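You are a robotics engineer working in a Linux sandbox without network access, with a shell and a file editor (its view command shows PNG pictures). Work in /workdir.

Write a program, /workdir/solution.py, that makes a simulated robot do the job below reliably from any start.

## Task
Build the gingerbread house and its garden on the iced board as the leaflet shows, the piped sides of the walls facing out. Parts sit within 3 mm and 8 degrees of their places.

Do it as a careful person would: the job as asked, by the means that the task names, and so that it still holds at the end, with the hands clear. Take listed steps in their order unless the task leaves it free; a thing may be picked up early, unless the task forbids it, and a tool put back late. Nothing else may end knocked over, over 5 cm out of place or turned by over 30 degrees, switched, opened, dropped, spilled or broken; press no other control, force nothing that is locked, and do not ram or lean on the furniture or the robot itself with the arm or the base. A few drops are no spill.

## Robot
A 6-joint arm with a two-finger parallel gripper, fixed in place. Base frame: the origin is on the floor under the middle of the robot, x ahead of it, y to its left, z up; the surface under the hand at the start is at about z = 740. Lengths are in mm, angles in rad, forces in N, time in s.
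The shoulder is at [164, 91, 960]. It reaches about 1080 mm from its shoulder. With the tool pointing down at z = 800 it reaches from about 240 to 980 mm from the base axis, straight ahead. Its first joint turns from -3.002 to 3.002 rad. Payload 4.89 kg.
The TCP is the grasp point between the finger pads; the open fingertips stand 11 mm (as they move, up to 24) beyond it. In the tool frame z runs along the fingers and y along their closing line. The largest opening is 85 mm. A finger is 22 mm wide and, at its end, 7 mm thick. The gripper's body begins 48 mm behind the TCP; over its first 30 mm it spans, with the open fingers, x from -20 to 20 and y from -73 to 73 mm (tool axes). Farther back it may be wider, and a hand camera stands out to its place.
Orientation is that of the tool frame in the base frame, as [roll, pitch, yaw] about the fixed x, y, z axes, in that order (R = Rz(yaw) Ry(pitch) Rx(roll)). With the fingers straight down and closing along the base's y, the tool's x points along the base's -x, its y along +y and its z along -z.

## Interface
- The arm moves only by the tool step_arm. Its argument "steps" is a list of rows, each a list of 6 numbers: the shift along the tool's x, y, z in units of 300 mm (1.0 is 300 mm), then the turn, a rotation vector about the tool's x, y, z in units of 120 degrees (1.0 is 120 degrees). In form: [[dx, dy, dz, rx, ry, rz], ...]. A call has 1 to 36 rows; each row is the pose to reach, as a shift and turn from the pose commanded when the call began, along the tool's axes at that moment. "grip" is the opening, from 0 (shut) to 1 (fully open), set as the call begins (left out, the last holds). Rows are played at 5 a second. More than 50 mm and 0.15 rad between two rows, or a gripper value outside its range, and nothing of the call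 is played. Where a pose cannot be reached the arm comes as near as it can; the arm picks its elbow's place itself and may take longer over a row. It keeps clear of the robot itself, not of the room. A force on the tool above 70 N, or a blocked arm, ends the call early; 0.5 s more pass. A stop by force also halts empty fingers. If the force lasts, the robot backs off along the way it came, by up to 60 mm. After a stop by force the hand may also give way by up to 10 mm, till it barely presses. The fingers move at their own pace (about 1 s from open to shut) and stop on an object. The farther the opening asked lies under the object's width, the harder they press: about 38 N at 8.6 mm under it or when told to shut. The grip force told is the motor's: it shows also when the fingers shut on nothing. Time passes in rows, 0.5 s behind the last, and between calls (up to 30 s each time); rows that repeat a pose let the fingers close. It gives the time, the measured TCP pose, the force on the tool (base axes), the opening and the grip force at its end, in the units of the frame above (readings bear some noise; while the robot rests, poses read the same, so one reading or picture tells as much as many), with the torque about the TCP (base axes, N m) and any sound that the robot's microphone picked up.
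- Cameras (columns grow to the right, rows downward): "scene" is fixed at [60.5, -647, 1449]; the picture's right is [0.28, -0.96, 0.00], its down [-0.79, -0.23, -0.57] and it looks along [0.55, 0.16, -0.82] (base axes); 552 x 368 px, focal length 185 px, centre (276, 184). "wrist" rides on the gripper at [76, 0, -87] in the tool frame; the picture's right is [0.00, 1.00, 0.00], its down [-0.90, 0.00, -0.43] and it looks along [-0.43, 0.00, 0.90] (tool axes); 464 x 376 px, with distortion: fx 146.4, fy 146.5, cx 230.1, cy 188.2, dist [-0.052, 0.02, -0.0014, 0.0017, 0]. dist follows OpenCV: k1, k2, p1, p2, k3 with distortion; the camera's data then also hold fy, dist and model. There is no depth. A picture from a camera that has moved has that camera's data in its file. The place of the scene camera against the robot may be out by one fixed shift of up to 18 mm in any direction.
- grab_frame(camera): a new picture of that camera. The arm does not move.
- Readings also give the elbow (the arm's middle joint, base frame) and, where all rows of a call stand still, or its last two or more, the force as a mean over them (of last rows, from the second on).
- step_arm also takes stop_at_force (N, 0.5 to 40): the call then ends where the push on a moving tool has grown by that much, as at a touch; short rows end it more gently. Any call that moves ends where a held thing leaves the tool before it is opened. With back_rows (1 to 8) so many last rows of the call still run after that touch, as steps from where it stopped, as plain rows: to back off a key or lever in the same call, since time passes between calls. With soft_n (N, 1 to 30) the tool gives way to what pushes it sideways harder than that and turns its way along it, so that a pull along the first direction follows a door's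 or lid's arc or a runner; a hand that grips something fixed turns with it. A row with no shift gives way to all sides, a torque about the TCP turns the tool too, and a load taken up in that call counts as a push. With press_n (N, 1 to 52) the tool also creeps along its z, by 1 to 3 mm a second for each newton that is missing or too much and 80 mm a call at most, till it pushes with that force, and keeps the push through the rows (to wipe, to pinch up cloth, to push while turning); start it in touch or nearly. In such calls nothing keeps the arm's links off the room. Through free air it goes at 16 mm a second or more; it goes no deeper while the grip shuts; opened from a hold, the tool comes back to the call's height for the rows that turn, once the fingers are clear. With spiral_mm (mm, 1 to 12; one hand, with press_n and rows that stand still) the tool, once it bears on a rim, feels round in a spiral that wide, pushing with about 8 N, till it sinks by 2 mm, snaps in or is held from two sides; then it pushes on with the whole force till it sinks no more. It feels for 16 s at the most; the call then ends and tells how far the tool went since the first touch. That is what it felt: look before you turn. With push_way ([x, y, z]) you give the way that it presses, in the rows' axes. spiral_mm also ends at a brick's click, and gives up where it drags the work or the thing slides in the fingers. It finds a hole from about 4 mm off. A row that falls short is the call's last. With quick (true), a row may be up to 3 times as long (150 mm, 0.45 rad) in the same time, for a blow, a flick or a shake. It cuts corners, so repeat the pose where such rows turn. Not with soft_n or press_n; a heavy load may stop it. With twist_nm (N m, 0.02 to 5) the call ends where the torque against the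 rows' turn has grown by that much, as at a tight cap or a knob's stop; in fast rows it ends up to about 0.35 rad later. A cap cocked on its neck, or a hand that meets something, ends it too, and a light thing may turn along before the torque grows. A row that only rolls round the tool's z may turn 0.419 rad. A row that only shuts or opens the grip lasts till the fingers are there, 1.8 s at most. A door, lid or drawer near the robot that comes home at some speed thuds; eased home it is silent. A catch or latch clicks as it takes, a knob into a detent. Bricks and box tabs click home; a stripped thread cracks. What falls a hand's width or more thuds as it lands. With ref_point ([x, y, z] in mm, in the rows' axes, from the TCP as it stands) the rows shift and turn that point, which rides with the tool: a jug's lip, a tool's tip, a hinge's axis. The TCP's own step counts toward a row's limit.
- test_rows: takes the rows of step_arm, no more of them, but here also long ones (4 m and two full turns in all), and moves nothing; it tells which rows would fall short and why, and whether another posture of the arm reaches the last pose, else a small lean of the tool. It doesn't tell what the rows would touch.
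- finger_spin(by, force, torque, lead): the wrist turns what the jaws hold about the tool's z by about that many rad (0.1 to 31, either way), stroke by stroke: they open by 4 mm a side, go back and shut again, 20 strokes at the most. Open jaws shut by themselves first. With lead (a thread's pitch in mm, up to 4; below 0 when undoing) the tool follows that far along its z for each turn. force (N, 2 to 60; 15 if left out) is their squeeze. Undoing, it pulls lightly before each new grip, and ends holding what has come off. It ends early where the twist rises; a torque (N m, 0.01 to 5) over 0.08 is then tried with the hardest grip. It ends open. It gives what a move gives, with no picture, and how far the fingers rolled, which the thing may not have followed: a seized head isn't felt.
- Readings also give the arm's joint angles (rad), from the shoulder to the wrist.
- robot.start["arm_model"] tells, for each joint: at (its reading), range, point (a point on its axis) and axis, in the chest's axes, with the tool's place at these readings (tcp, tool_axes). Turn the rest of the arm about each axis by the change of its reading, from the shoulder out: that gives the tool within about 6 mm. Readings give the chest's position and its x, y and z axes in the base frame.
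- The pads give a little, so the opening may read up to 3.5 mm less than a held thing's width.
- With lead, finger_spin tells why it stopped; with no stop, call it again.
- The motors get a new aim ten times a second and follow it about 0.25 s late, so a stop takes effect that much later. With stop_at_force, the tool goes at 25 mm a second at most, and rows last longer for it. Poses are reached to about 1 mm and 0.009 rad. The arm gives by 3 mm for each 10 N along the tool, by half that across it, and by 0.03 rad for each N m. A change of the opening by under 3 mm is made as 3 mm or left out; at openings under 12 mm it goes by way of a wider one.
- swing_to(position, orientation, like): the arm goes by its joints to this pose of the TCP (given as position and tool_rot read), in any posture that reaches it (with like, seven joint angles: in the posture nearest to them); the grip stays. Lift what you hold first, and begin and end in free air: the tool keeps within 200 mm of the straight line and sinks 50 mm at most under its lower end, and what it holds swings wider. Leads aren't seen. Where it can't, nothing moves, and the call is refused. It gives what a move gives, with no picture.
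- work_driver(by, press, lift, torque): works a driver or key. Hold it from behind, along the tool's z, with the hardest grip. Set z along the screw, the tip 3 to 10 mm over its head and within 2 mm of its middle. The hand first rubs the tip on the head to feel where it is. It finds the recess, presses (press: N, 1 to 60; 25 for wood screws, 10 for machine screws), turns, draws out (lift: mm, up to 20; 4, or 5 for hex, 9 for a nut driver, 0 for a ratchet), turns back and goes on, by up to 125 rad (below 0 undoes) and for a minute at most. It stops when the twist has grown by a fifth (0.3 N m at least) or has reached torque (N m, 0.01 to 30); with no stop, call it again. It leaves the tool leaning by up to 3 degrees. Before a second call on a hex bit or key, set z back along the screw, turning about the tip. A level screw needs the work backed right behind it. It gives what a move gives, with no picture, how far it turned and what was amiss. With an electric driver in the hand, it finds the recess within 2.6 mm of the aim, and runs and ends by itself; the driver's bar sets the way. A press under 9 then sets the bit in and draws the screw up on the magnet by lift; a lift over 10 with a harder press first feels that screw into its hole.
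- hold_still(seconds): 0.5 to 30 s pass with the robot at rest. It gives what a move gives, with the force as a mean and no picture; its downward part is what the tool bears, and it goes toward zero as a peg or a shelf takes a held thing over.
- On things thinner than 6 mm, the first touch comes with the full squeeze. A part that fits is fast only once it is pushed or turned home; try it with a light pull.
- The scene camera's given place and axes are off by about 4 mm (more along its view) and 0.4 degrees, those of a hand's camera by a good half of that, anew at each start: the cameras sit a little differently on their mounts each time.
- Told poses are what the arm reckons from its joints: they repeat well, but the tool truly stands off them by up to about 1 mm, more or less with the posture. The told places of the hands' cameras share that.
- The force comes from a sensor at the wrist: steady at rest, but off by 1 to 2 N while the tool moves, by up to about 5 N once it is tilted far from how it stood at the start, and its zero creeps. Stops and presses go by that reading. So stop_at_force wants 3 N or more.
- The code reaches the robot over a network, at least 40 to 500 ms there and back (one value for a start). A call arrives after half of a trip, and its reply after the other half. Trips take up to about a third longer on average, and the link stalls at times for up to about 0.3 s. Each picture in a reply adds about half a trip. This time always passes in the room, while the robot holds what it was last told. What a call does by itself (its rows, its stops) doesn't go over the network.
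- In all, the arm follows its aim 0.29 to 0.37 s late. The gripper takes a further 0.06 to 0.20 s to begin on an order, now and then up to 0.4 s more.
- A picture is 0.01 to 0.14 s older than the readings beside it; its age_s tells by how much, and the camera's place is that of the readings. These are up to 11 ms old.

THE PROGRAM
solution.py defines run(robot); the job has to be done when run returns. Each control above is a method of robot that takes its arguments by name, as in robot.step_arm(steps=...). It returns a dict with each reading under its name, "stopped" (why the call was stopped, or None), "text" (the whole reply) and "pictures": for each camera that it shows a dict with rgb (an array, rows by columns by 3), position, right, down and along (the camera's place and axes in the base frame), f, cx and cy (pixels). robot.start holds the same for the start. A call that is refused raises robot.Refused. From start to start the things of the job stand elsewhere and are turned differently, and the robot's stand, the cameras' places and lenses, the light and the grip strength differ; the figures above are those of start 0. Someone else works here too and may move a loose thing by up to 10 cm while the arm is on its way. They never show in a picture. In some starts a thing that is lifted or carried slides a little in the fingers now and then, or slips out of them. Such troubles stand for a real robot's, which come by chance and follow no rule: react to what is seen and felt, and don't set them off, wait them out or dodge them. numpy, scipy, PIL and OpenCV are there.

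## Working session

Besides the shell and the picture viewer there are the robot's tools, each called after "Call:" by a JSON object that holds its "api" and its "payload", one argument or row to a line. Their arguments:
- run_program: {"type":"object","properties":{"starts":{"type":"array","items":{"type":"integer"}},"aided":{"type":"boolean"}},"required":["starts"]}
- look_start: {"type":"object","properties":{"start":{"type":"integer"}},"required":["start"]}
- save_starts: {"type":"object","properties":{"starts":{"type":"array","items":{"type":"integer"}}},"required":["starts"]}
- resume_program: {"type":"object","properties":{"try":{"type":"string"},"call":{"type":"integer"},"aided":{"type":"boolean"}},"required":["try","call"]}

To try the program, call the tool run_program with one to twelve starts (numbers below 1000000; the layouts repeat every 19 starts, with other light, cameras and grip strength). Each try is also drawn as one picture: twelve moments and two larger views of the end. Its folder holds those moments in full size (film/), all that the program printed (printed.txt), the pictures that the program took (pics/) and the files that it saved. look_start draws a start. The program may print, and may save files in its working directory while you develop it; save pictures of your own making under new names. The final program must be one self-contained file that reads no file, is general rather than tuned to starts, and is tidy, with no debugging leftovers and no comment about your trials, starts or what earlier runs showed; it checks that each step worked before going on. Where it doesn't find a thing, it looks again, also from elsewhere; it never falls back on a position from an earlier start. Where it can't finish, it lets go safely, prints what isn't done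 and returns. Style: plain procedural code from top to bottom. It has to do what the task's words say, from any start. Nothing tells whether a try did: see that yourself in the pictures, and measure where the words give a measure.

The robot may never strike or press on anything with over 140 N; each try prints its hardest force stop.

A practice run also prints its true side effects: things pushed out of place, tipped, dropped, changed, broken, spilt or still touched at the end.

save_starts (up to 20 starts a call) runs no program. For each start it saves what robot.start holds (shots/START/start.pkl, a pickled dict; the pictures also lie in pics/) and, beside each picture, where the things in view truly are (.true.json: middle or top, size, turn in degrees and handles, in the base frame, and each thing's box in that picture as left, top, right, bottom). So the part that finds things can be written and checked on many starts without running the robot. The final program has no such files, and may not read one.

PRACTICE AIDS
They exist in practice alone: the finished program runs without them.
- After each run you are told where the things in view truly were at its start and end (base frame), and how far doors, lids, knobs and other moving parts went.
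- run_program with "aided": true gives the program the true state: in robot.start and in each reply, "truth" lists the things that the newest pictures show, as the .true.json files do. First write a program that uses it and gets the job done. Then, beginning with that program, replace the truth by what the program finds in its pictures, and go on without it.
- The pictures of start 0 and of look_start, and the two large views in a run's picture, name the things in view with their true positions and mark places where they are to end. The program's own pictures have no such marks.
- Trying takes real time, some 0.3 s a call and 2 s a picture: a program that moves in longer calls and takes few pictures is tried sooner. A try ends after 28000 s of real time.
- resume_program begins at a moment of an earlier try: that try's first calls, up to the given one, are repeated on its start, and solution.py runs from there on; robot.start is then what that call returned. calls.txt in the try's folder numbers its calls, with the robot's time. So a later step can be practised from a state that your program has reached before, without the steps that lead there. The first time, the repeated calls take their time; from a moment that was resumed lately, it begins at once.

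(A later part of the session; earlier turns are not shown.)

```bash
cd /workdir; ls runs | tail -15; cat dev/ev.sh
```

```text
047_start337
047_start339
047_start340
048_start339
048_start340
048_start343
048_start345
048_start348
048_start349
048_start350
048_start354
048_start355
048_start356
048_start360
048_start363
#!/bin/bash
# usage: ev.sh run from to : event lines between two call numbers
grep -v -E "     fit|sightings|coverage|piping|choose_plan|  ! " /workdir/runs/$1*/log.txt | awk -v a=$2 -v b=$3 '{if(match($0,/@[0-9]+/)) n=substr($0,RSTART+1,RLENGTH-1)+0; else if($1=="=====") n=$NF+0; if(n>=a&&n<=b) print}' | sed 's/ yaw / /g;s/ tilt /\//g;s/ cpu [0-9]*//;s/opening //;s/  */ /g;s/\([0-9][0-9]\)\.[0-9]/\1/g;s/ -> ([^)]*)//' | cut -c1-${4:-140}
```

```bash
cd /workdir; cat dev/src/f_do.py
```

```text
# ---------------------------------------------------------------- taking and setting down

def squeeze(robot, plan):
    """Closes the fingers, only lightly unless the hold is firm. Tells whether they have the part."""
    width = plan['width']
    if plan['firm']:
        set_fingers(robot, 0)
        ARM['strength'] = max(ARM['squeeze'], 15)
        return width - 4 < ARM['opening'] < width + 1.5
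    first = np.clip(1 + 100 / ARM['strength'], 3.8, 5.8)
    for under, enough in ((first, 7 if plan['rough'] else 3.5), (first + 3.1, 3.5)):
        set_fingers(robot, width - under)
        if ARM['squeeze'] > enough:
            return ARM['opening'] < width + 3
    return False


def let_go(robot, width):
    ARM['held'] = None
    set_fingers(robot, opening_for(width))
    move(robot, ARM['aim'] @ at(z=-40), step=15, rest=0)


def fit_in_hand(thing, pose, pinch, view, swing):
    """Fits a part between the fingers to a view, from a pose that is off by a swing of about so much. Gives the pose and its likeness.

    So near the camera the result is off by a steady amount, which a view before the grip tells.
    """
    before, thing['pose'] = thing['pose'], pose
    share = refine(thing, [view], np.array([0.5, 1, 0.5, 0.01, swing, 0.01]), pivot=pinch, blur=0.6)
    seen, thing['pose'] = thing['pose'] if share > 0.25 else pose, before
    return seen, likeness(EDGES[thing['name']], [view], seen[None], 2)[0]


def seen_pose(thing, pose, pinch, view):
    """The pose at which a view shows a held part. It counts as swung about the pinch only where that fits clearly better."""
    angles = np.arange(-90, 91, 6)
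    swings = np.array([pose @ pinch @ turned(Y, angle * DEG) @ inv(pinch) for angle in angles])
    scores = likeness(EDGES[thing['name']], [view], swings, 3) - abs(angles) / 700
    still, still_likeness = fit_in_hand(thing, pose, pinch, view, 0.003)
    swung, swung_likeness = fit_in_hand(thing, swings[scores.argmax()], pinch, view, 0.2)
    return swung if swung_likeness > still_likeness + 0.16 else still


def take(robot, thing, plan):
    """Grips a part. Tells whether that worked."""
    tool = plan['tool']
    if not travel(robot, tool @ at(z=-40), opening_for(plan['width'])):
        return False
    seen_twice = any(np.linalg.norm((tool - failed)[:3, 3]) < 25 for failed in ROOM['failures'])
    if not seen_twice and not still_there(thing, snap(robot)):
        return False
    move(robot, tool, step=5, rest=2, free=True, stop_at_force=5)
    arrived = np.linalg.norm(difference(tool, ARM['pose'])[:3]) < 2
    if arrived and plan['rough']:
        ARM['bias'] = inv(fit_in_hand(thing, thing['pose'], plan['pinch'], snap(robot), 0.03)[0]) @ thing['pose']
    if not arrived or not squeeze(robot, plan):
        let_go(robot, plan['width'])
        return False
    ARM['grip'] = inv(tool @ nudges(difference(tool, ARM['pose']) * (1, 0, 1, 0, 1, 0))[0]) @ thing['pose']
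    ARM['held'], ARM['goal'] = thing, plan['goal']
    return True


def bear_down(robot, tool, height, plan):
    """Lowers the held part toward a height over its goal until it bears on something. Gives the height reached."""
    move(robot, raised(tool, height), step=3 if plan['firm'] else 1.5, rest=2, stop_at_force=4)
    return ARM['pose'][2, 3] - tool[2, 3]


def sink(robot, tool, plan):
    """Lowers the held part toward its goal for as long as it yields. Gives the height over the goal."""
    height, before = bear_down(robot, tool, -1, plan), np.inf
    while 1.5 < height < before - 1:
        height, before = bear_down(robot, tool, -1, plan), height
    return height


def slide_in_fingers(robot, tool, height, gate, plan):
    """How far the held part has slid down, felt by touching the rim beside its first gate. Ends over that gate."""
    beside = at(*nearest_base(tool[:3, 3])['pose'][:3, :3] @ (3.5, 3.5, 0)) @ tool
    clear = gate + min(height, LONGEST_SLIDE) + 4
    move(robot, raised(tool, clear), raised(beside, clear), step=8)
    rim = gate + sink(robot, raised(beside, gate), plan)
    move(robot, raised(beside, rim + 8), raised(tool, rim + 8), rest=2, free=True)
    return max(rim - gate, 0)


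def spiral(robot, tool, height):
    """Feels round under a light push for the slot. Gives the tool's goal, moved to where the slot was found, or None."""
    down = ARM['aim'][:3, :3].T @ -Z
    take_reading(robot.step_arm(steps=[[0] * 6] * 5, press_n=6, spiral_mm=4, push_way=down.tolist()))
    reset_aim()
    check_hold()
    if ARM['pose'][2, 3] - tool[2, 3] > height - 2:
        return None
    corners = carry(ARM['grip'], CORNERS[ARM['held']['name']])
    foot = corners[corners @ down > (corners @ down).max() - 3].mean(0)
    return at(*(carry(ARM['pose'], foot) - carry(tool, foot))[:2]) @ tool


def peck(robot, tool, height, plan, count):
    """Tries spots ever farther off for the slot. Gives the tool's goal, moved to where the slot was found, or None."""
    spots = [(0.3 + 0.55 * np.sqrt(k)) * heading(2.4 * k) for k in range(1, count + 1)]
    if plan['rough']:
        spots = [nearest_base(tool[:3, 3])['pose'][:3, :3] @ (0.4 * np.sin(k), 0.3 * (k + 1) * (-1) ** k, 0) for k in range(1, 19)]
    for spot in spots:
        tried = at(*spot) @ tool
        move(robot, raised(ARM['aim'], 3), raised(tried, height + 3), rest=2 * plan['rough'], free=plan['rough'])
        reached = bear_down(robot, tried, height - 3.5, plan)
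        if reached < height - 2.2:
            return tried
        height += (reached - height) / 3
    return None


def seat(robot, tool, gates, plan):
    """Lowers the held part to its goal. Tells whether it got in far enough to be let go.

    Gates are the heights over the goal at which the part has to find into a slot.
    """
    height, inside = sink(robot, tool, plan), 7.3 if plan['rough'] else 1.5
    if plan['firm'] and gates and height > gates[-1] - 1.5:
        tool = raised(tool, slide_in_fingers(robot, tool, height, gates[0], plan))
        height = sink(robot, tool, plan)
    for _ in gates:
        if height < gates[-1] - inside:
            break
        engaged = height < gates[0] - inside
        if plan['width'] == 6:
            tool = spiral(robot, tool, height)
        else:
            tool = peck(robot, tool, height, plan, 8 if engaged else 26)
        if tool is None:
            return engaged
        height = sink(robot, tool, plan)
    return not gates or height < gates[0] - inside


def set_down(robot, goal, gates, plan):
    """Carries the held part to a pose and lowers it there. Tells whether it may be let go."""
    thing, base = ARM['held'], nearest_base(goal[:3, 3])
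    place, hover = inv(base['pose']) @ goal, max(gates, default=8) + 12
    tool, searched = goal @ inv(ARM['grip']), False
    for _ in range(4):
        if not travel(robot, overhead(tool, tool[2, 3] + hover + LONGEST_SLIDE - 6)):
            return False
        view, thing['pose'], before = snap(robot), ARM['pose'] @ ARM['grip'], tool
        if plan['rough']:
            seen = seen_pose(thing, ARM['pose'] @ ARM['grip'] @ inv(ARM['bias']), plan['pinch'], view)
            ARM['grip'] = inv(ARM['pose']) @ seen @ ARM['bias']
        settled = fit_base(base, [view], 0.5) or searched
        if not settled:
            searched = find_again(robot, base)
        tool = base['pose'] @ place @ inv(ARM['grip'])
        if settled and separation(before, tool) < 2.5:
            break
        if strain(tool, plan['width'], thing, skyline(thing), -2) == np.inf:
            return False
    else:
        return False
    move(robot, raised(tool, hover), step=5, rest=2, free=True, stop_at_force=5)
    seated = seat(robot, tool, gates, plan)
    thing['pose'] = base['pose'] @ place
    if not seated:
        move(robot, raised(ARM['aim'], hover), step=8)
    return seated


def transfer(robot, thing, plan, gates):
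    """Takes a part and sets it down as planned, or else puts it back. Tells whether it is at the plan's goal."""
    origin = thing['pose']
    if not take(robot, thing, plan):
        ROOM['failures'].append(plan['tool'])
        return False
    thing['base'] = None
    move(robot, raised(plan['tool'], 16), step=8, rest=0)
    arrived = set_down(robot, plan['goal'], gates, plan)
    if not arrived:
        ROOM['failures'].append(plan['goal'] @ plan['hand'])
        if not set_down(robot, origin, gates_at(thing['name'], origin), plan):
            put_down_here(robot)
    let_go(robot, plan['width'])
    return arrived


def straighten(robot, lollipop, goal):
    """Sets a lollipop that leans in its hole upright."""
    upright = at(*(goal - lollipop['pose'])[:2, 3] / 8) @ goal
    plan = choose_hold(lollipop, lollipop['pose'], [(0, pointing(upright[:3, 3], Z, lollipop['pose'][:3, 0]))], 0)
    if plan and take(robot, lollipop, plan):
        move(robot, plan['goal'] @ inv(ARM['grip']), step=1.5, rest=3, stop_at_force=5)
        lollipop['pose'] = plan['goal']
        let_go(robot, plan['width'])


def drag(robot, thing, shuffle):
    """Pushes a part that cannot be gripped into the open, or draws it there under the fingertips. Tells whether that was tried."""
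    plan = choose_drag(thing, shuffle)
    if not plan or not travel(robot, plan[0] @ at(z=-40), 0):
        return False
    tool, way, from_above = plan
    move(robot, tool @ at(z=-5), step=5, free=True, stop_at_force=4)
    move(robot, raised(tool, -4 * from_above), step=1.5, rest=2, stop_at_force=3)
    options = {'press_n': 4, 'push_way': (ARM['aim'][:3, :3].T @ -Z).tolist()} if from_above else {'stop_at_force': 4}
    move(robot, at(*way) @ ARM['aim'], step=2.5, **options)
    reset_aim()
    move(robot, raised(ARM['aim'], 5), raised(ARM['aim'], 5) @ at(z=-40), step=10)
    thing['pose'], thing['base'] = at(*way * 0.75) @ thing['pose'], None
    ROOM['failures'].append(tool)
    return True


def put_aside(robot, thing):
    """Moves a part that is in the way to a free place, or at least draws it away if it lies loose."""
    thing = locate(robot, thing)
    plan = thing and choose_parking(thing)
    if plan:
        transfer(robot, thing, plan, gates_at(thing['name'], plan['goal']))
    if plan or thing and not thing['base'] and drag(robot, thing, 1):
        locate(robot, thing)


def put_down_here(robot):
    """Lowers the held part until it bears on whatever is under it."""
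    lowest = carry(ARM['pose'] @ ARM['grip'], CORNERS[ARM['held']['name']])[:, 2].min()
    move(robot, raised(ARM['aim'], TABLE - lowest), step=3, stop_at_force=4)
    ARM['held']['pose'] = ARM['pose'] @ ARM['grip']


def seek_dropped(robot):
    """Looks for the part that has just left the fingers; at last at its goal, where it may have fallen into place."""
    thing, ARM['held'] = ARM['held'], None
    spot = carry(ARM['pose'] @ ARM['grip'], centroid(thing['name']))
    forget(thing)
    move(robot, overhead(ARM['aim'], ARM['aim'][2, 3] + 40), step=20, grip=opening_for(max(ARM['opening'], 33)) / 85)
    if not seek(robot, thing['name'], spot) and examine(robot, thing['name'], ARM['goal']):
        ROOM['missing'].discard(thing['name'])
```

```bash
cd /workdir; cat dev/src/g_run.py; cat dev/src/a_model.py
```

```text
# ---------------------------------------------------------------- the job

def roof_place(side):
    return at(29.9 * side, 50, 88.4) @ turned(Y, 40 * DEG * side) @ at(yaw=np.pi / 2)


# The leaflet's steps: the part, its place on the board, and the heights over that place at which
# it has to find into a slot.
LEAFLET = [
    ('wall', at(38, 50, 10, 90 * DEG), [10]),
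    ('wall', at(-38, 50, 10, -90 * DEG), [10]),
    ('window gable', at(0, 90, 20, 180 * DEG), [56, 28]),
    ('doorway gable', at(0, 10, 20), [56, 28]),
    ('door', at(19, -14, 10, 90 * DEG), [10]),
    ('roof', roof_place(1), []),
    ('roof', roof_place(-1), []),
    ('ridge', at(0, 50, 92.5, 90 * DEG), [17.5, 7]),
    ('chimney', at(0, 50, 132), [15, 10, 5]),
    ('forked tree', at(110, 60, 10), [10]),
    ('forked tree', at(-110, 60, 10), [10]),
    ('pointed tree', at(110, 60, 20, 90 * DEG), [60, 30]),
    ('pointed tree', at(-110, 60, 20, 90 * DEG), [60, 30]),
    ('snowman', at(112, -30, 10), [10]),
    ('man', at(62, -45, 10), [10]),
    ('man', at(-75, -45, 10), [10]),
    ('lollipop', at(26, -100, 51), [10]),
    ('lollipop', at(-26, -100, 51), [10]),
    ('fence', at(95, -100, 10), [10]),
    ('fence', at(-95, -100, 10), [10]),
]
# For the steps that build on others: those others.
COMES_AFTER = {2: (0, 1), 3: (0, 1), 5: (2, 3, 4), 6: (2, 3), 7: (5, 6), 8: (5, 6, 7), 11: (9,), 12: (10,)}
# A failed go at a step counts as so many setbacks, a drop as one.
FAILURE = 8


def survey(robot):
    """Finds the board, the racks and the loose parts. Gives the board."""
    board, views = find_board(robot)
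    for name in RACK_SLOTS:
        find_rack(robot, name, board, views)
    fence_off_wall()
    fence_off_leaflet()
    for name, count in (('roof', 2), ('lollipop', 2), ('chimney', 1)):
        find_loose(robot, name, count, views)
    return board


def is_at(thing, goal):
    distance, angle = pose_gap(thing['name'], thing['pose'], goal)
    return distance < 3 and angle < 8 * DEG


def unused(done):
    """The parts that are known and not built in."""
    return [thing for thing in WORLD if thing['name'] not in SLOTS and all(thing is not used for used in done.values())]


def is_built_on(step, done):
    return any(step in COMES_AFTER.get(other, ()) for other in done)


def clear_way(robot, board, step, done):
    """Takes off what has to come after a step, and moves other parts away from its place. Tells whether that is free."""
    later = {step}
    for other, earlier in COMES_AFTER.items():
        if later.intersection(earlier):
            later.add(other)
    for other in sorted(later.intersection(done), reverse=True):
        put_aside(robot, done.pop(other))
    name, place, _ = LEAFLET[step]
    way_in = column(carry(board['pose'] @ place, SKINS[name]))
    for thing in unused(done):
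        if thing['name'] != name and part_gap(way_in, thing) < 15:
            put_aside(robot, thing)
    return all(thing['name'] == name or part_gap(way_in, thing) > 0 for thing in unused(done))


def make_room(robot, thing, done, misses):
    """Frees a part that cannot be gripped: takes the nearest other part away, or draws it into the open.

    What is built in already is taken away only after drawing has not helped.
    """
    built = {step: part for step, part in done.items() if misses > 1 and not is_built_on(step, done)}
    near = [(part_gap(column(skin_of(thing)), other), other) for other in unused(done) + list(built.values()) if other is not thing]
    for gap, other in sorted(near, key=lambda pair: pair[0]):
        if gap < 20 and choose_parking(other):
            for step in [step for step in built if built[step] is other]:
                del done[step]
            return put_aside(robot, other)
    drag(robot, thing, misses)


def choose_part(robot, name, goal, done, turn):
    """Finds a part for a step: the nearest one, or in turn the others. Gives it, or None."""
    spares = sorted((thing for thing in unused(done) if thing['name'] == name),
                    key=lambda spare: np.linalg.norm((spare['pose'] - goal)[:3, 3]))
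    if spares:
        return locate(robot, spares[turn % len(spares)])
    return seek(robot, name, goal[:3, 3])


def build(robot, board, step, done, setbacks):
    """Does one step of the leaflet. Tells whether its part has been seen in its place."""
    name, place, gates = LEAFLET[step]
    thing = clear_way(robot, board, step, done) and choose_part(robot, name, board['pose'] @ place, done, setbacks // FAILURE)
    misses = straightened = 0
    for count in range(14):
        if not thing or misses > 5:
            break
        goal = board['pose'] @ place
        fence_off_leaflet()
        if is_at(thing, goal):
            thing['base'] = board
            if name != 'lollipop' or straightened == 2 or pose_gap(name, thing['pose'], goal)[1] < 2.5 * DEG:
                done[step] = thing
                return True
            straighten(robot, thing, goal)
            thing, straightened = locate(robot, thing), straightened + 1
            continue
        plan, last = choose_plan(thing, goal, misses + setbacks % FAILURE // 2)
        if not plan or misses in ((2, 4) if plan['rough'] else (3,)) and not in_rack(thing):
            make_room(robot, thing, done, misses)
            moved = False
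        else:
            moved = transfer(robot, thing, plan, gates if last else gates_at(name, plan['goal']))
        if moved and last:
            thing['base'] = board
        elif moved and count > 1:
            # Detours are going round in a circle if this one comes up again.
            ROOM['failures'].append(plan['goal'] @ plan['hand'])
        expected, thing = thing['pose'], locate(robot, thing)
        if not (moved and thing and pose_gap(name, thing['pose'], expected)[0] < 10):
            misses += 1
            if review(robot, board, done):
                break
    return False


def review(robot, board, done):
    """Looks over the board. Opens the steps again whose parts are no longer in their places, and gives them."""
    for _ in range(2):
        views = [view for y in (-70, 50)
                 for view in look_twice(robot, carry(board['pose'], (0, y, 0)), TABLE + 290, yaw_of(board['pose']) + np.pi / 2)]
        if fit_base(board, views, 2) or not find_again(robot, board):
            break
    amiss = []
    for step in sorted(done, reverse=True):
        name, place, _ = LEAFLET[step]
        if name in PLATES and name != 'door' and is_built_on(step, done):
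            continue
        thing = done[step]
        share = refine(thing, views, FREE * (1, 1, 1, 0.3, 0.3, 0.3))
        if share < 0.2 or coverage(thing, views) < 0.3 or not is_at(thing, board['pose'] @ place):
            thing = done[step] = locate(robot, thing)
            if thing and is_at(thing, board['pose'] @ place):
                thing['base'] = board
            else:
                del done[step]
                amiss.append(step)
    return amiss


def build_all(robot, done):
    """Follows the leaflet. A step that cannot be done at once is tried again after the others."""
    board, setbacks = survey(robot), np.zeros(len(LEAFLET), int)
    while True:
        steps = [step for step in range(len(LEAFLET)) if step not in done and setbacks[step] < 3 * FAILURE
                 and all(other in done for other in COMES_AFTER.get(step, ()))]
        step = min(steps, key=lambda step: setbacks[step] // FAILURE, default=None)
        try:
            if not steps:
                amiss = review(robot, board, done)
                if not amiss:
                    return
                setbacks[amiss] += FAILURE // 2
            elif not build(robot, board, step, done, setbacks[step]):
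                setbacks[step] += FAILURE
        except Dropped:
            setbacks[step] += 1
            seek_dropped(robot)
            review(robot, board, done)


def stop_safely(robot):
    """Sets down what is held, and lifts the hand clear."""
    try:
        if ARM['held']:
            put_down_here(robot)
    except Dropped:
        pass
    if ARM['held']:
        let_go(robot, ARM['opening'])
    move(robot, overhead(ARM['aim'], TABLE + 250))


def start_afresh():
    WORLD.clear()
    ROOM.update(away=X, leaflet=5000.0, front=-5000.0, along=-Y, wall=5000.0, missing=set(), failures=[])
    EYE.update(mount=np.eye(4), white=np.array([1.0, 0.9, 0.8]))
    ARM.update(held=None, strength=30.0)


def run(robot):
    start_afresh()
    take_reading(robot.start)
    reset_aim()
    done = {}
    try:
        build_all(robot, done)
    except (Failed, robot.Refused) as trouble:
        print('Stopped:', trouble)
    stop_safely(robot)
    left = [name for step, (name, _, _) in enumerate(LEAFLET) if step not in done]
    print('Not in place: ' + ', '.join(left) if left else 'The house and its garden are built.')
"""Builds the gingerbread house and its garden from the parts in the two racks.

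Lengths are in mm, angles in rad, poses are 4 x 4 matrices in the base frame.
A plate's own frame lies in the middle of its foot, z up, the piped side toward -y.
That of the chimney lies in its middle, that of a lollipop in its ball.
"""
from functools import lru_cache

import cv2
import numpy as np
from scipy.ndimage import gaussian_filter1d
from scipy.spatial.transform import Rotation

X, Y, Z = np.eye(3)
DEG = np.pi / 180
TABLE = 740.0
RACK_TOP, BOARD_TOP, SLOT_DEPTH = 14.0, 20.0, 10.0
RANDOM = np.random.default_rng(1)
# The things found so far.
WORLD = []
# The bounds of the free room, the parts that are missing, and the tool's poses at which something failed.
ROOM = {}
inv = np.linalg.inv


# ---------------------------------------------------------------- poses

def unit(v):
    return np.asarray(v, float) / np.linalg.norm(v)


def heading(angle):
    return np.array([np.cos(angle), np.sin(angle), 0.0])


def frame(position, axes):
    pose = np.eye(4)
    pose[:3, :3], pose[:3, 3] = axes, position
    return pose


def turned(axis, angle):
    return frame((0, 0, 0), Rotation.from_rotvec(np.asarray(axis) * angle).as_matrix())


def at(x=0.0, y=0.0, z=0.0, yaw=0.0):
    return frame((x, y, z), turned(Z, yaw)[:3, :3])


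def raised(pose, height):
    return at(z=height) @ pose


def nudges(steps):
    """Poses from rows of a shift and a rotation vector."""
    steps = np.atleast_2d(steps)
    poses = np.tile(np.eye(4), (len(steps), 1, 1))
    poses[:, :3, 3] = steps[:, :3]
    poses[:, :3, :3] = Rotation.from_rotvec(steps[:, 3:]).as_matrix()
    return poses


def difference(start, end):
    """Shift and rotation vector from one pose to another, in the first one's axes."""
    step = inv(start) @ end
    return np.r_[step[:3, 3], Rotation.from_matrix(step[:3, :3]).as_rotvec()]


def separation(first, second):
    """How far apart two poses are, with a turn counted as the way it makes at the rim of a large part."""
    return np.linalg.norm(difference(first, second) * (1, 1, 1, 60, 60, 60))


def yaw_of(pose):
    return np.arctan2(pose[1, 0], pose[0, 0])


def carry(pose, points):
    return np.asarray(points, float) @ pose[:3, :3].T + pose[:3, 3]


def pointing(position, z, x):
    z = unit(z)
    x = unit(x - z * (x @ z))
    return frame(position, np.column_stack([x, np.cross(z, x), z]))


# ---------------------------------------------------------------- shapes

# The colours of the things, then those of slots and marks.
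BROWN, RED, PINK, GREEN, BLUE, GREY, WHITE, DARK, REDDISH, GREENISH = range(10)


def solid(vertices, faces, colour, core, spacing=4.0):
    """A closed mesh, with sample points along its outer edges."""
    vertices = np.asarray(vertices, float)
    normals = np.array([unit(np.cross(vertices[f], vertices[np.roll(f, -1)]).sum(0)) for f in faces])
    owner = {(a, b): k for k, f in enumerate(faces) for a, b in zip(f, np.roll(f, -1))}
    edges = []
    for (a, b), k in owner.items():
        side, n1, n2 = vertices[b] - vertices[a], normals[k], normals[owner[b, a]]
        if a < b and np.cross(n1, n2) @ side > -1e-6:
            count = int(np.ceil(np.linalg.norm(side) / spacing))
            edges += [np.r_[vertices[a] + side * (i + 0.5) / count, side / count, n1, n2, colour, core]
                      for i in range(count)]
    return {'vertices': vertices, 'faces': faces, 'normals': normals, 'edges': np.array(edges), 'colour': colour}


def distance_map(outline):
    """A function that gives the distance of 2D points from a polygon, negative inside."""
    corner = np.min(outline, 0) - 30
    size = np.ceil((np.max(outline, 0) + 30 - corner) * 4).astype(int)
    mask = cv2.fillPoly(np.zeros(size[::-1], np.uint8), [np.round((outline - corner) * 4).astype(np.int32)], 1)
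    distances = (cv2.distanceTransform(1 - mask, cv2.DIST_L2, 5) - cv2.distanceTransform(mask, cv2.DIST_L2, 5)) / 4

    def distance(points):
        u, v = np.clip((points - corner) * 4 + 0.5, 0, size - 1).astype(int).T
        return distances[v, u]

    return distance


def prism(half, thickness, colour, core=2.0, spacing=4.0):
    """A slab from the right half of its outline, given as x, z from the foot upward."""
    outline = list(half) + [(-x, z) for x, z in half[::-1] if x > 0]
    n = len(outline)
    vertices = [(x, y, z) for y in (-thickness / 2, thickness / 2) for x, z in outline]
    faces = [list(range(n)), list(range(2 * n - 1, n - 1, -1))]
    faces += [[i, i + n, (i + 1) % n + n, (i + 1) % n] for i in range(n)]
    across = distance_map(outline)

    def distance(points):
        beyond = np.array([across(points[:, ::2]), abs(points[:, 1]) - thickness / 2])
        return np.hypot(*np.maximum(beyond, 0)) + np.minimum(beyond.max(0), 0)

    return {**solid(vertices, faces, colour, core, spacing), 'distance': distance, 'outline': np.float32(outline)}


def block(width, depth, low, high, colour, core, spacing=4.0):
    return prism([(width / 2, low), (width / 2, high)], depth, colour, core, spacing)


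def lathe(profile, colour, core, n=14):
    vertices = [heading(2 * np.pi * i / n) * r + Z * z for r, z in profile for i in range(n)]
    faces = [list(range(n - 1, -1, -1)), list(range(len(vertices) - n, len(vertices)))]
    faces += [[k + i, k + (i + 1) % n, k + (i + 1) % n + n, k + i + n]
              for k in range(0, len(vertices) - n, n) for i in range(n)]
    across = distance_map(profile + [(-r, z) for r, z in profile[::-1]])
    return {**solid(vertices, faces, colour, core),
            'distance': lambda points: across(np.c_[np.hypot(points[:, 0], points[:, 1]), points[:, 2]])}


def patch(pose, width, depth, colour, spacing):
    """Edge samples of a rectangle, a slot or a mark, that shows toward the z of its pose."""
    corners = carry(pose, [(a * width / 2, b * depth / 2, 0) for a, b in ((-1, -1), (1, -1), (1, 1), (-1, 1))])
    edges = solid(corners, [[0, 1, 2, 3], [3, 2, 1, 0]], colour, min(2.0, depth / 2), spacing)['edges']
    for normals in (edges[:, 6:9], edges[:, 9:12]):
        normals[normals @ pose[:3, 2] < 0] = 0
    return edges


def arc(radius, z, first, last, n):
    return [(radius * np.cos(a), z + radius * np.sin(a)) for a in np.linspace(first, last, n) * DEG]


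GABLE = [(34.5, 0), (34.5, 28.5), (41.5, 28.5), (41.5, 0), (52, 0), (52, 32.5), (65.5, 48), (59.5, 53), (55, 47.3),
         (3.6, 90), (3.6, 79.5)]
PLATES = {
    'wall': ([(56, 0), (56, 66), (43.5, 66), (43.5, 38), (36.5, 38), (36.5, 66)], BROWN),
    'window gable': (GABLE, BROWN),
    'doorway gable': (arc(12, 27, 75, 0, 4) + [(12, 0)] + GABLE, BROWN),
    'door': ([(12, 0)] + arc(12, 38, 0, 78, 5), BROWN),
    'ridge': ([(36.5, 0), (36.5, 7), (43.5, 7), (43.5, 0), (58, 0), (58, 37), (10.5, 37), (10.5, 32)], BROWN),
    'forked tree': ([(15, 0), (15, 10), (30, 10), (21, 32), (23.5, 32), (15, 52), (17.5, 52), (9, 70), (3.5, 70),
                     (3.5, 40)], GREEN),
    'pointed tree': ([(3.5, 30), (3.5, 0), (30, 0), (21, 22), (23.5, 22), (15, 42), (17.5, 42), (0, 80)], GREEN),
    'man': ([(12, 0), (12, 10), (14.5, 15), (9, 32), (9, 38.5), (19, 40), (21, 44.5), (16, 50.5)]
            + arc(10, 57.5, -40, 78, 6), BROWN),
    'snowman': ([(10, 0)] + arc(14.5, 25, -46, 68, 7) + arc(10, 48, -50, 45, 5) + [(7, 63)], WHITE),
    'fence': ([(40, 0), (40, 31), (34, 38), (28, 31), (28, 25), (23, 25), (23, 31), (17, 38), (11, 31), (11, 25),
               (6, 25), (6, 31), (0, 38)], BROWN),
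}
SHAPES = {name: [prism(half, 6, colour)] for name, (half, colour) in PLATES.items()}
SHAPES.update({
    'roof': [block(116, 66, 0, 6, BROWN, 6), lathe([(8.7, 6), (7.5, 14), (5, 21)], RED, 5)],
    'chimney': [prism([(3.5, -7.5), (3.5, -14.5), (5.5, -17.5), (10, -17.5), (10, 13.5)], 18, BROWN, 3, 3.0),
                block(22, 20, 13.5, 17.5, WHITE, 2, 3.0)],
    'lollipop': [lathe(arc(9, 0, -78, 78, 8), PINK, 5), lathe([(2, -41), (2, -9)], WHITE, 2, 8)],
    'board': [block(300, 240, 0, BOARD_TOP, WHITE, 40, 20.0), block(320, 260, 0, 4, WHITE, 40, 400.0)],
    'grey rack': [block(260, 300, 0, RACK_TOP, GREY, 15, 12.0)],
    'blue rack': [block(260, 300, 0, RACK_TOP, BLUE, 15, 12.0)],
})
EDGES = {name: np.vstack([body['edges'] for body in bodies]) for name, bodies in SHAPES.items()}
EDGES['snowman'] = np.vstack([EDGES['snowman']] + [
    patch(at(0, 3 * side, z) @ turned(X, -side * np.pi / 2), *mark, 2.0) for side in (1, -1)
    for z, *mark in ((58.6, 13, 2.4, REDDISH), (40.4, 13, 2.4, REDDISH), (31.1, 4, 4, GREENISH), (21.6, 4, 4, GREENISH))])
CORNERS = {name: np.vstack([body['vertices'] for body in bodies]) for name, bodies in SHAPES.items()}
SKINS = {name: np.vstack([CORNERS[name], EDGES[name][:, :3]]) for name in SHAPES}
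PIPED = ('wall', 'window gable', 'doorway gable')

# Where each plate stands in its rack.
SHARED_SLOTS = {'wall': (55, 55), 'fence': (65, 0), 'man': (-35, 0), 'pointed tree': (-85, 55), 'forked tree': (-85, 115)}
RACK_SLOTS = {
    'grey rack': {**SHARED_SLOTS, 'window gable': (50, 115), 'ridge': (55, -50), 'snowman': (-100, 0)},
    'blue rack': {**{name: (-x, y) for name, (x, y) in SHARED_SLOTS.items()}, 'doorway gable': (-50, 115), 'door': (100, 0)},
}

# The slots and holes of the racks and the board: x, y, length along x, length along y.
SLOTS = {rack: [(x, y, 2 * max(a for a, z in PLATES[name][0] if z == 0) + 1, 7) for name, (x, y) in places.items()]
         + [(-85 if rack == 'grey rack' else 85, -110, 5, 5)] for rack, places in RACK_SLOTS.items()}
SLOTS['board'] = [(-38, 50, 7, 113), (38, 50, 7, 113), (-110, 60, 31, 7), (110, 60, 31, 7), (19, -14, 7, 25),
                  (-75, -45, 25, 7), (62, -45, 25, 7), (112, -30, 21, 7), (-95, -100, 81, 7), (95, -100, 81, 7),
                  (-26, -100, 5, 5), (26, -100, 5, 5)]
TOPS = {'board': BOARD_TOP, 'grey rack': RACK_TOP, 'blue rack': RACK_TOP}
SLOT_EDGES = {name: np.vstack([patch(at(x, y, TOPS[name]), width, depth, DARK, 8.0) for x, y, width, depth in slots])
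              for name, slots in SLOTS.items()}


def centroid(name):
    """Where a part balances, in its own frame."""
    if name not in PLATES:
        return 3 * Z if name == 'roof' else 0 * Z
    moments = cv2.moments(SHAPES[name][0]['outline'])
    return Z * moments['m01'] / moments['m00']


# ---------------------------------------------------------------- what stands where


def new_thing(name, pose, base=None):
    """Enters a thing into the world. With a base, it moves along with that rack or board."""
    thing = {'name': name, 'pose': pose, 'base': base}
    WORLD.append(thing)
    return thing


def forget(thing):
    WORLD[:] = [other for other in WORLD if other is not thing and other['base'] is not thing]


def bases():
    return [thing for thing in WORLD if thing['name'] in SLOTS]


def racks():
    return [thing for thing in WORLD if thing['name'] in RACK_SLOTS]


def in_rack(thing):
    return any(thing['base'] is rack for rack in racks())


def nearest_base(point):
    return min(bases(), key=lambda base: np.linalg.norm((base['pose'][:3, 3] - point)[:2]))


def support_heights(points):
    """Heights of the table, rack or board under points."""
    heights = np.full(len(points), TABLE)
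    for base in bases():
        top = SHAPES[base['name']][0]['vertices'].max(0)
        heights[(abs(carry(inv(base['pose']), points)[:, :2]) < top[:2]).all(1)] = TABLE + top[2]
    return heights


def ground(points):
    """Heights of the table under points, or of the leaflet that leans back from it."""
    return TABLE + np.clip(2 * (points @ ROOM['away'] - ROOM['leaflet']), 0, 290)


def corners_of(thing):
    return carry(thing['pose'], CORNERS[thing['name']])


def skin_of(thing):
    return carry(thing['pose'], SKINS[thing['name']])


def middle_of(thing):
    return carry(thing['pose'], centroid(thing['name']))


def riders(base):
    return [thing for thing in WORLD if thing['base'] is base]


def put(thing, pose):
    step = pose @ inv(thing['pose'])
    for rider in riders(thing):
        rider['pose'] = step @ rider['pose']
    thing['pose'] = pose


def edges_with_riders(base):
    """Edge samples of a rack or the board and of all that stands in it, in its own frame."""
    rows = [EDGES[base['name']]]
    for rider in riders(base):
        pose, edges = inv(base['pose']) @ rider['pose'], EDGES[rider['name']].copy()
        edges[:, :12] = (edges[:, :12].reshape(-1, 3) @ pose[:3, :3].T).reshape(-1, 12)
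        edges[:, :3] += pose[:3, 3]
        rows.append(edges)
    return np.vstack(rows)
```

```bash
cd /workdir; grep -n -i "forked" runs/048_start360/log.txt | cut -c1-200 | head -40; ls runs/048_start360; cat runs/048_start360/printed.txt | tail -5
```

```text
312:===== forked tree 272
314:     fit forked tree [274, 276] share 0.72 d [ 0.   0.1  0.   0.2 -0.  -0.1] (430.6,-579.2,744.0 yaw -134.8 tilt 0.2)
315:  coverage@276: forked tree 0.91 
317:  coverage@278: forked tree 0.83 
322:     fit forked tree [289, 291] share 0.55 d [ 0.5  0.7 -2.   0.3  0.3 -0.8] (498.8,-489.5,748.0 yaw -135.3 tilt 0.4)
323:  coverage@291: forked tree 0.77 
325:===== forked tree 291
327:     fit forked tree [293, 295] share 0.74 d [ 0.3  0.3  0.   0.2  0.  -0.1] (781.7,-233.3,744.1 yaw -131.1 tilt 0.2)
328:  coverage@295: forked tree 0.85 
330:  coverage@297: forked tree 0.86 
335:     fit forked tree [309, 311] share 0.61 d [-0.2  0.5 -0.8  0.3  0.1  0. ] (654.1,-332.6,749.2 yaw -134.6 tilt 0.3)
336:  coverage@311: forked tree 0.74 
calls.txt
film
film.png
log.pkl
log.txt
pics
printed.txt
solution.py
DROP-door seek-door det-door det-loll | The house and its garden are built.
calls 506 real 1685 cpu 122
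```

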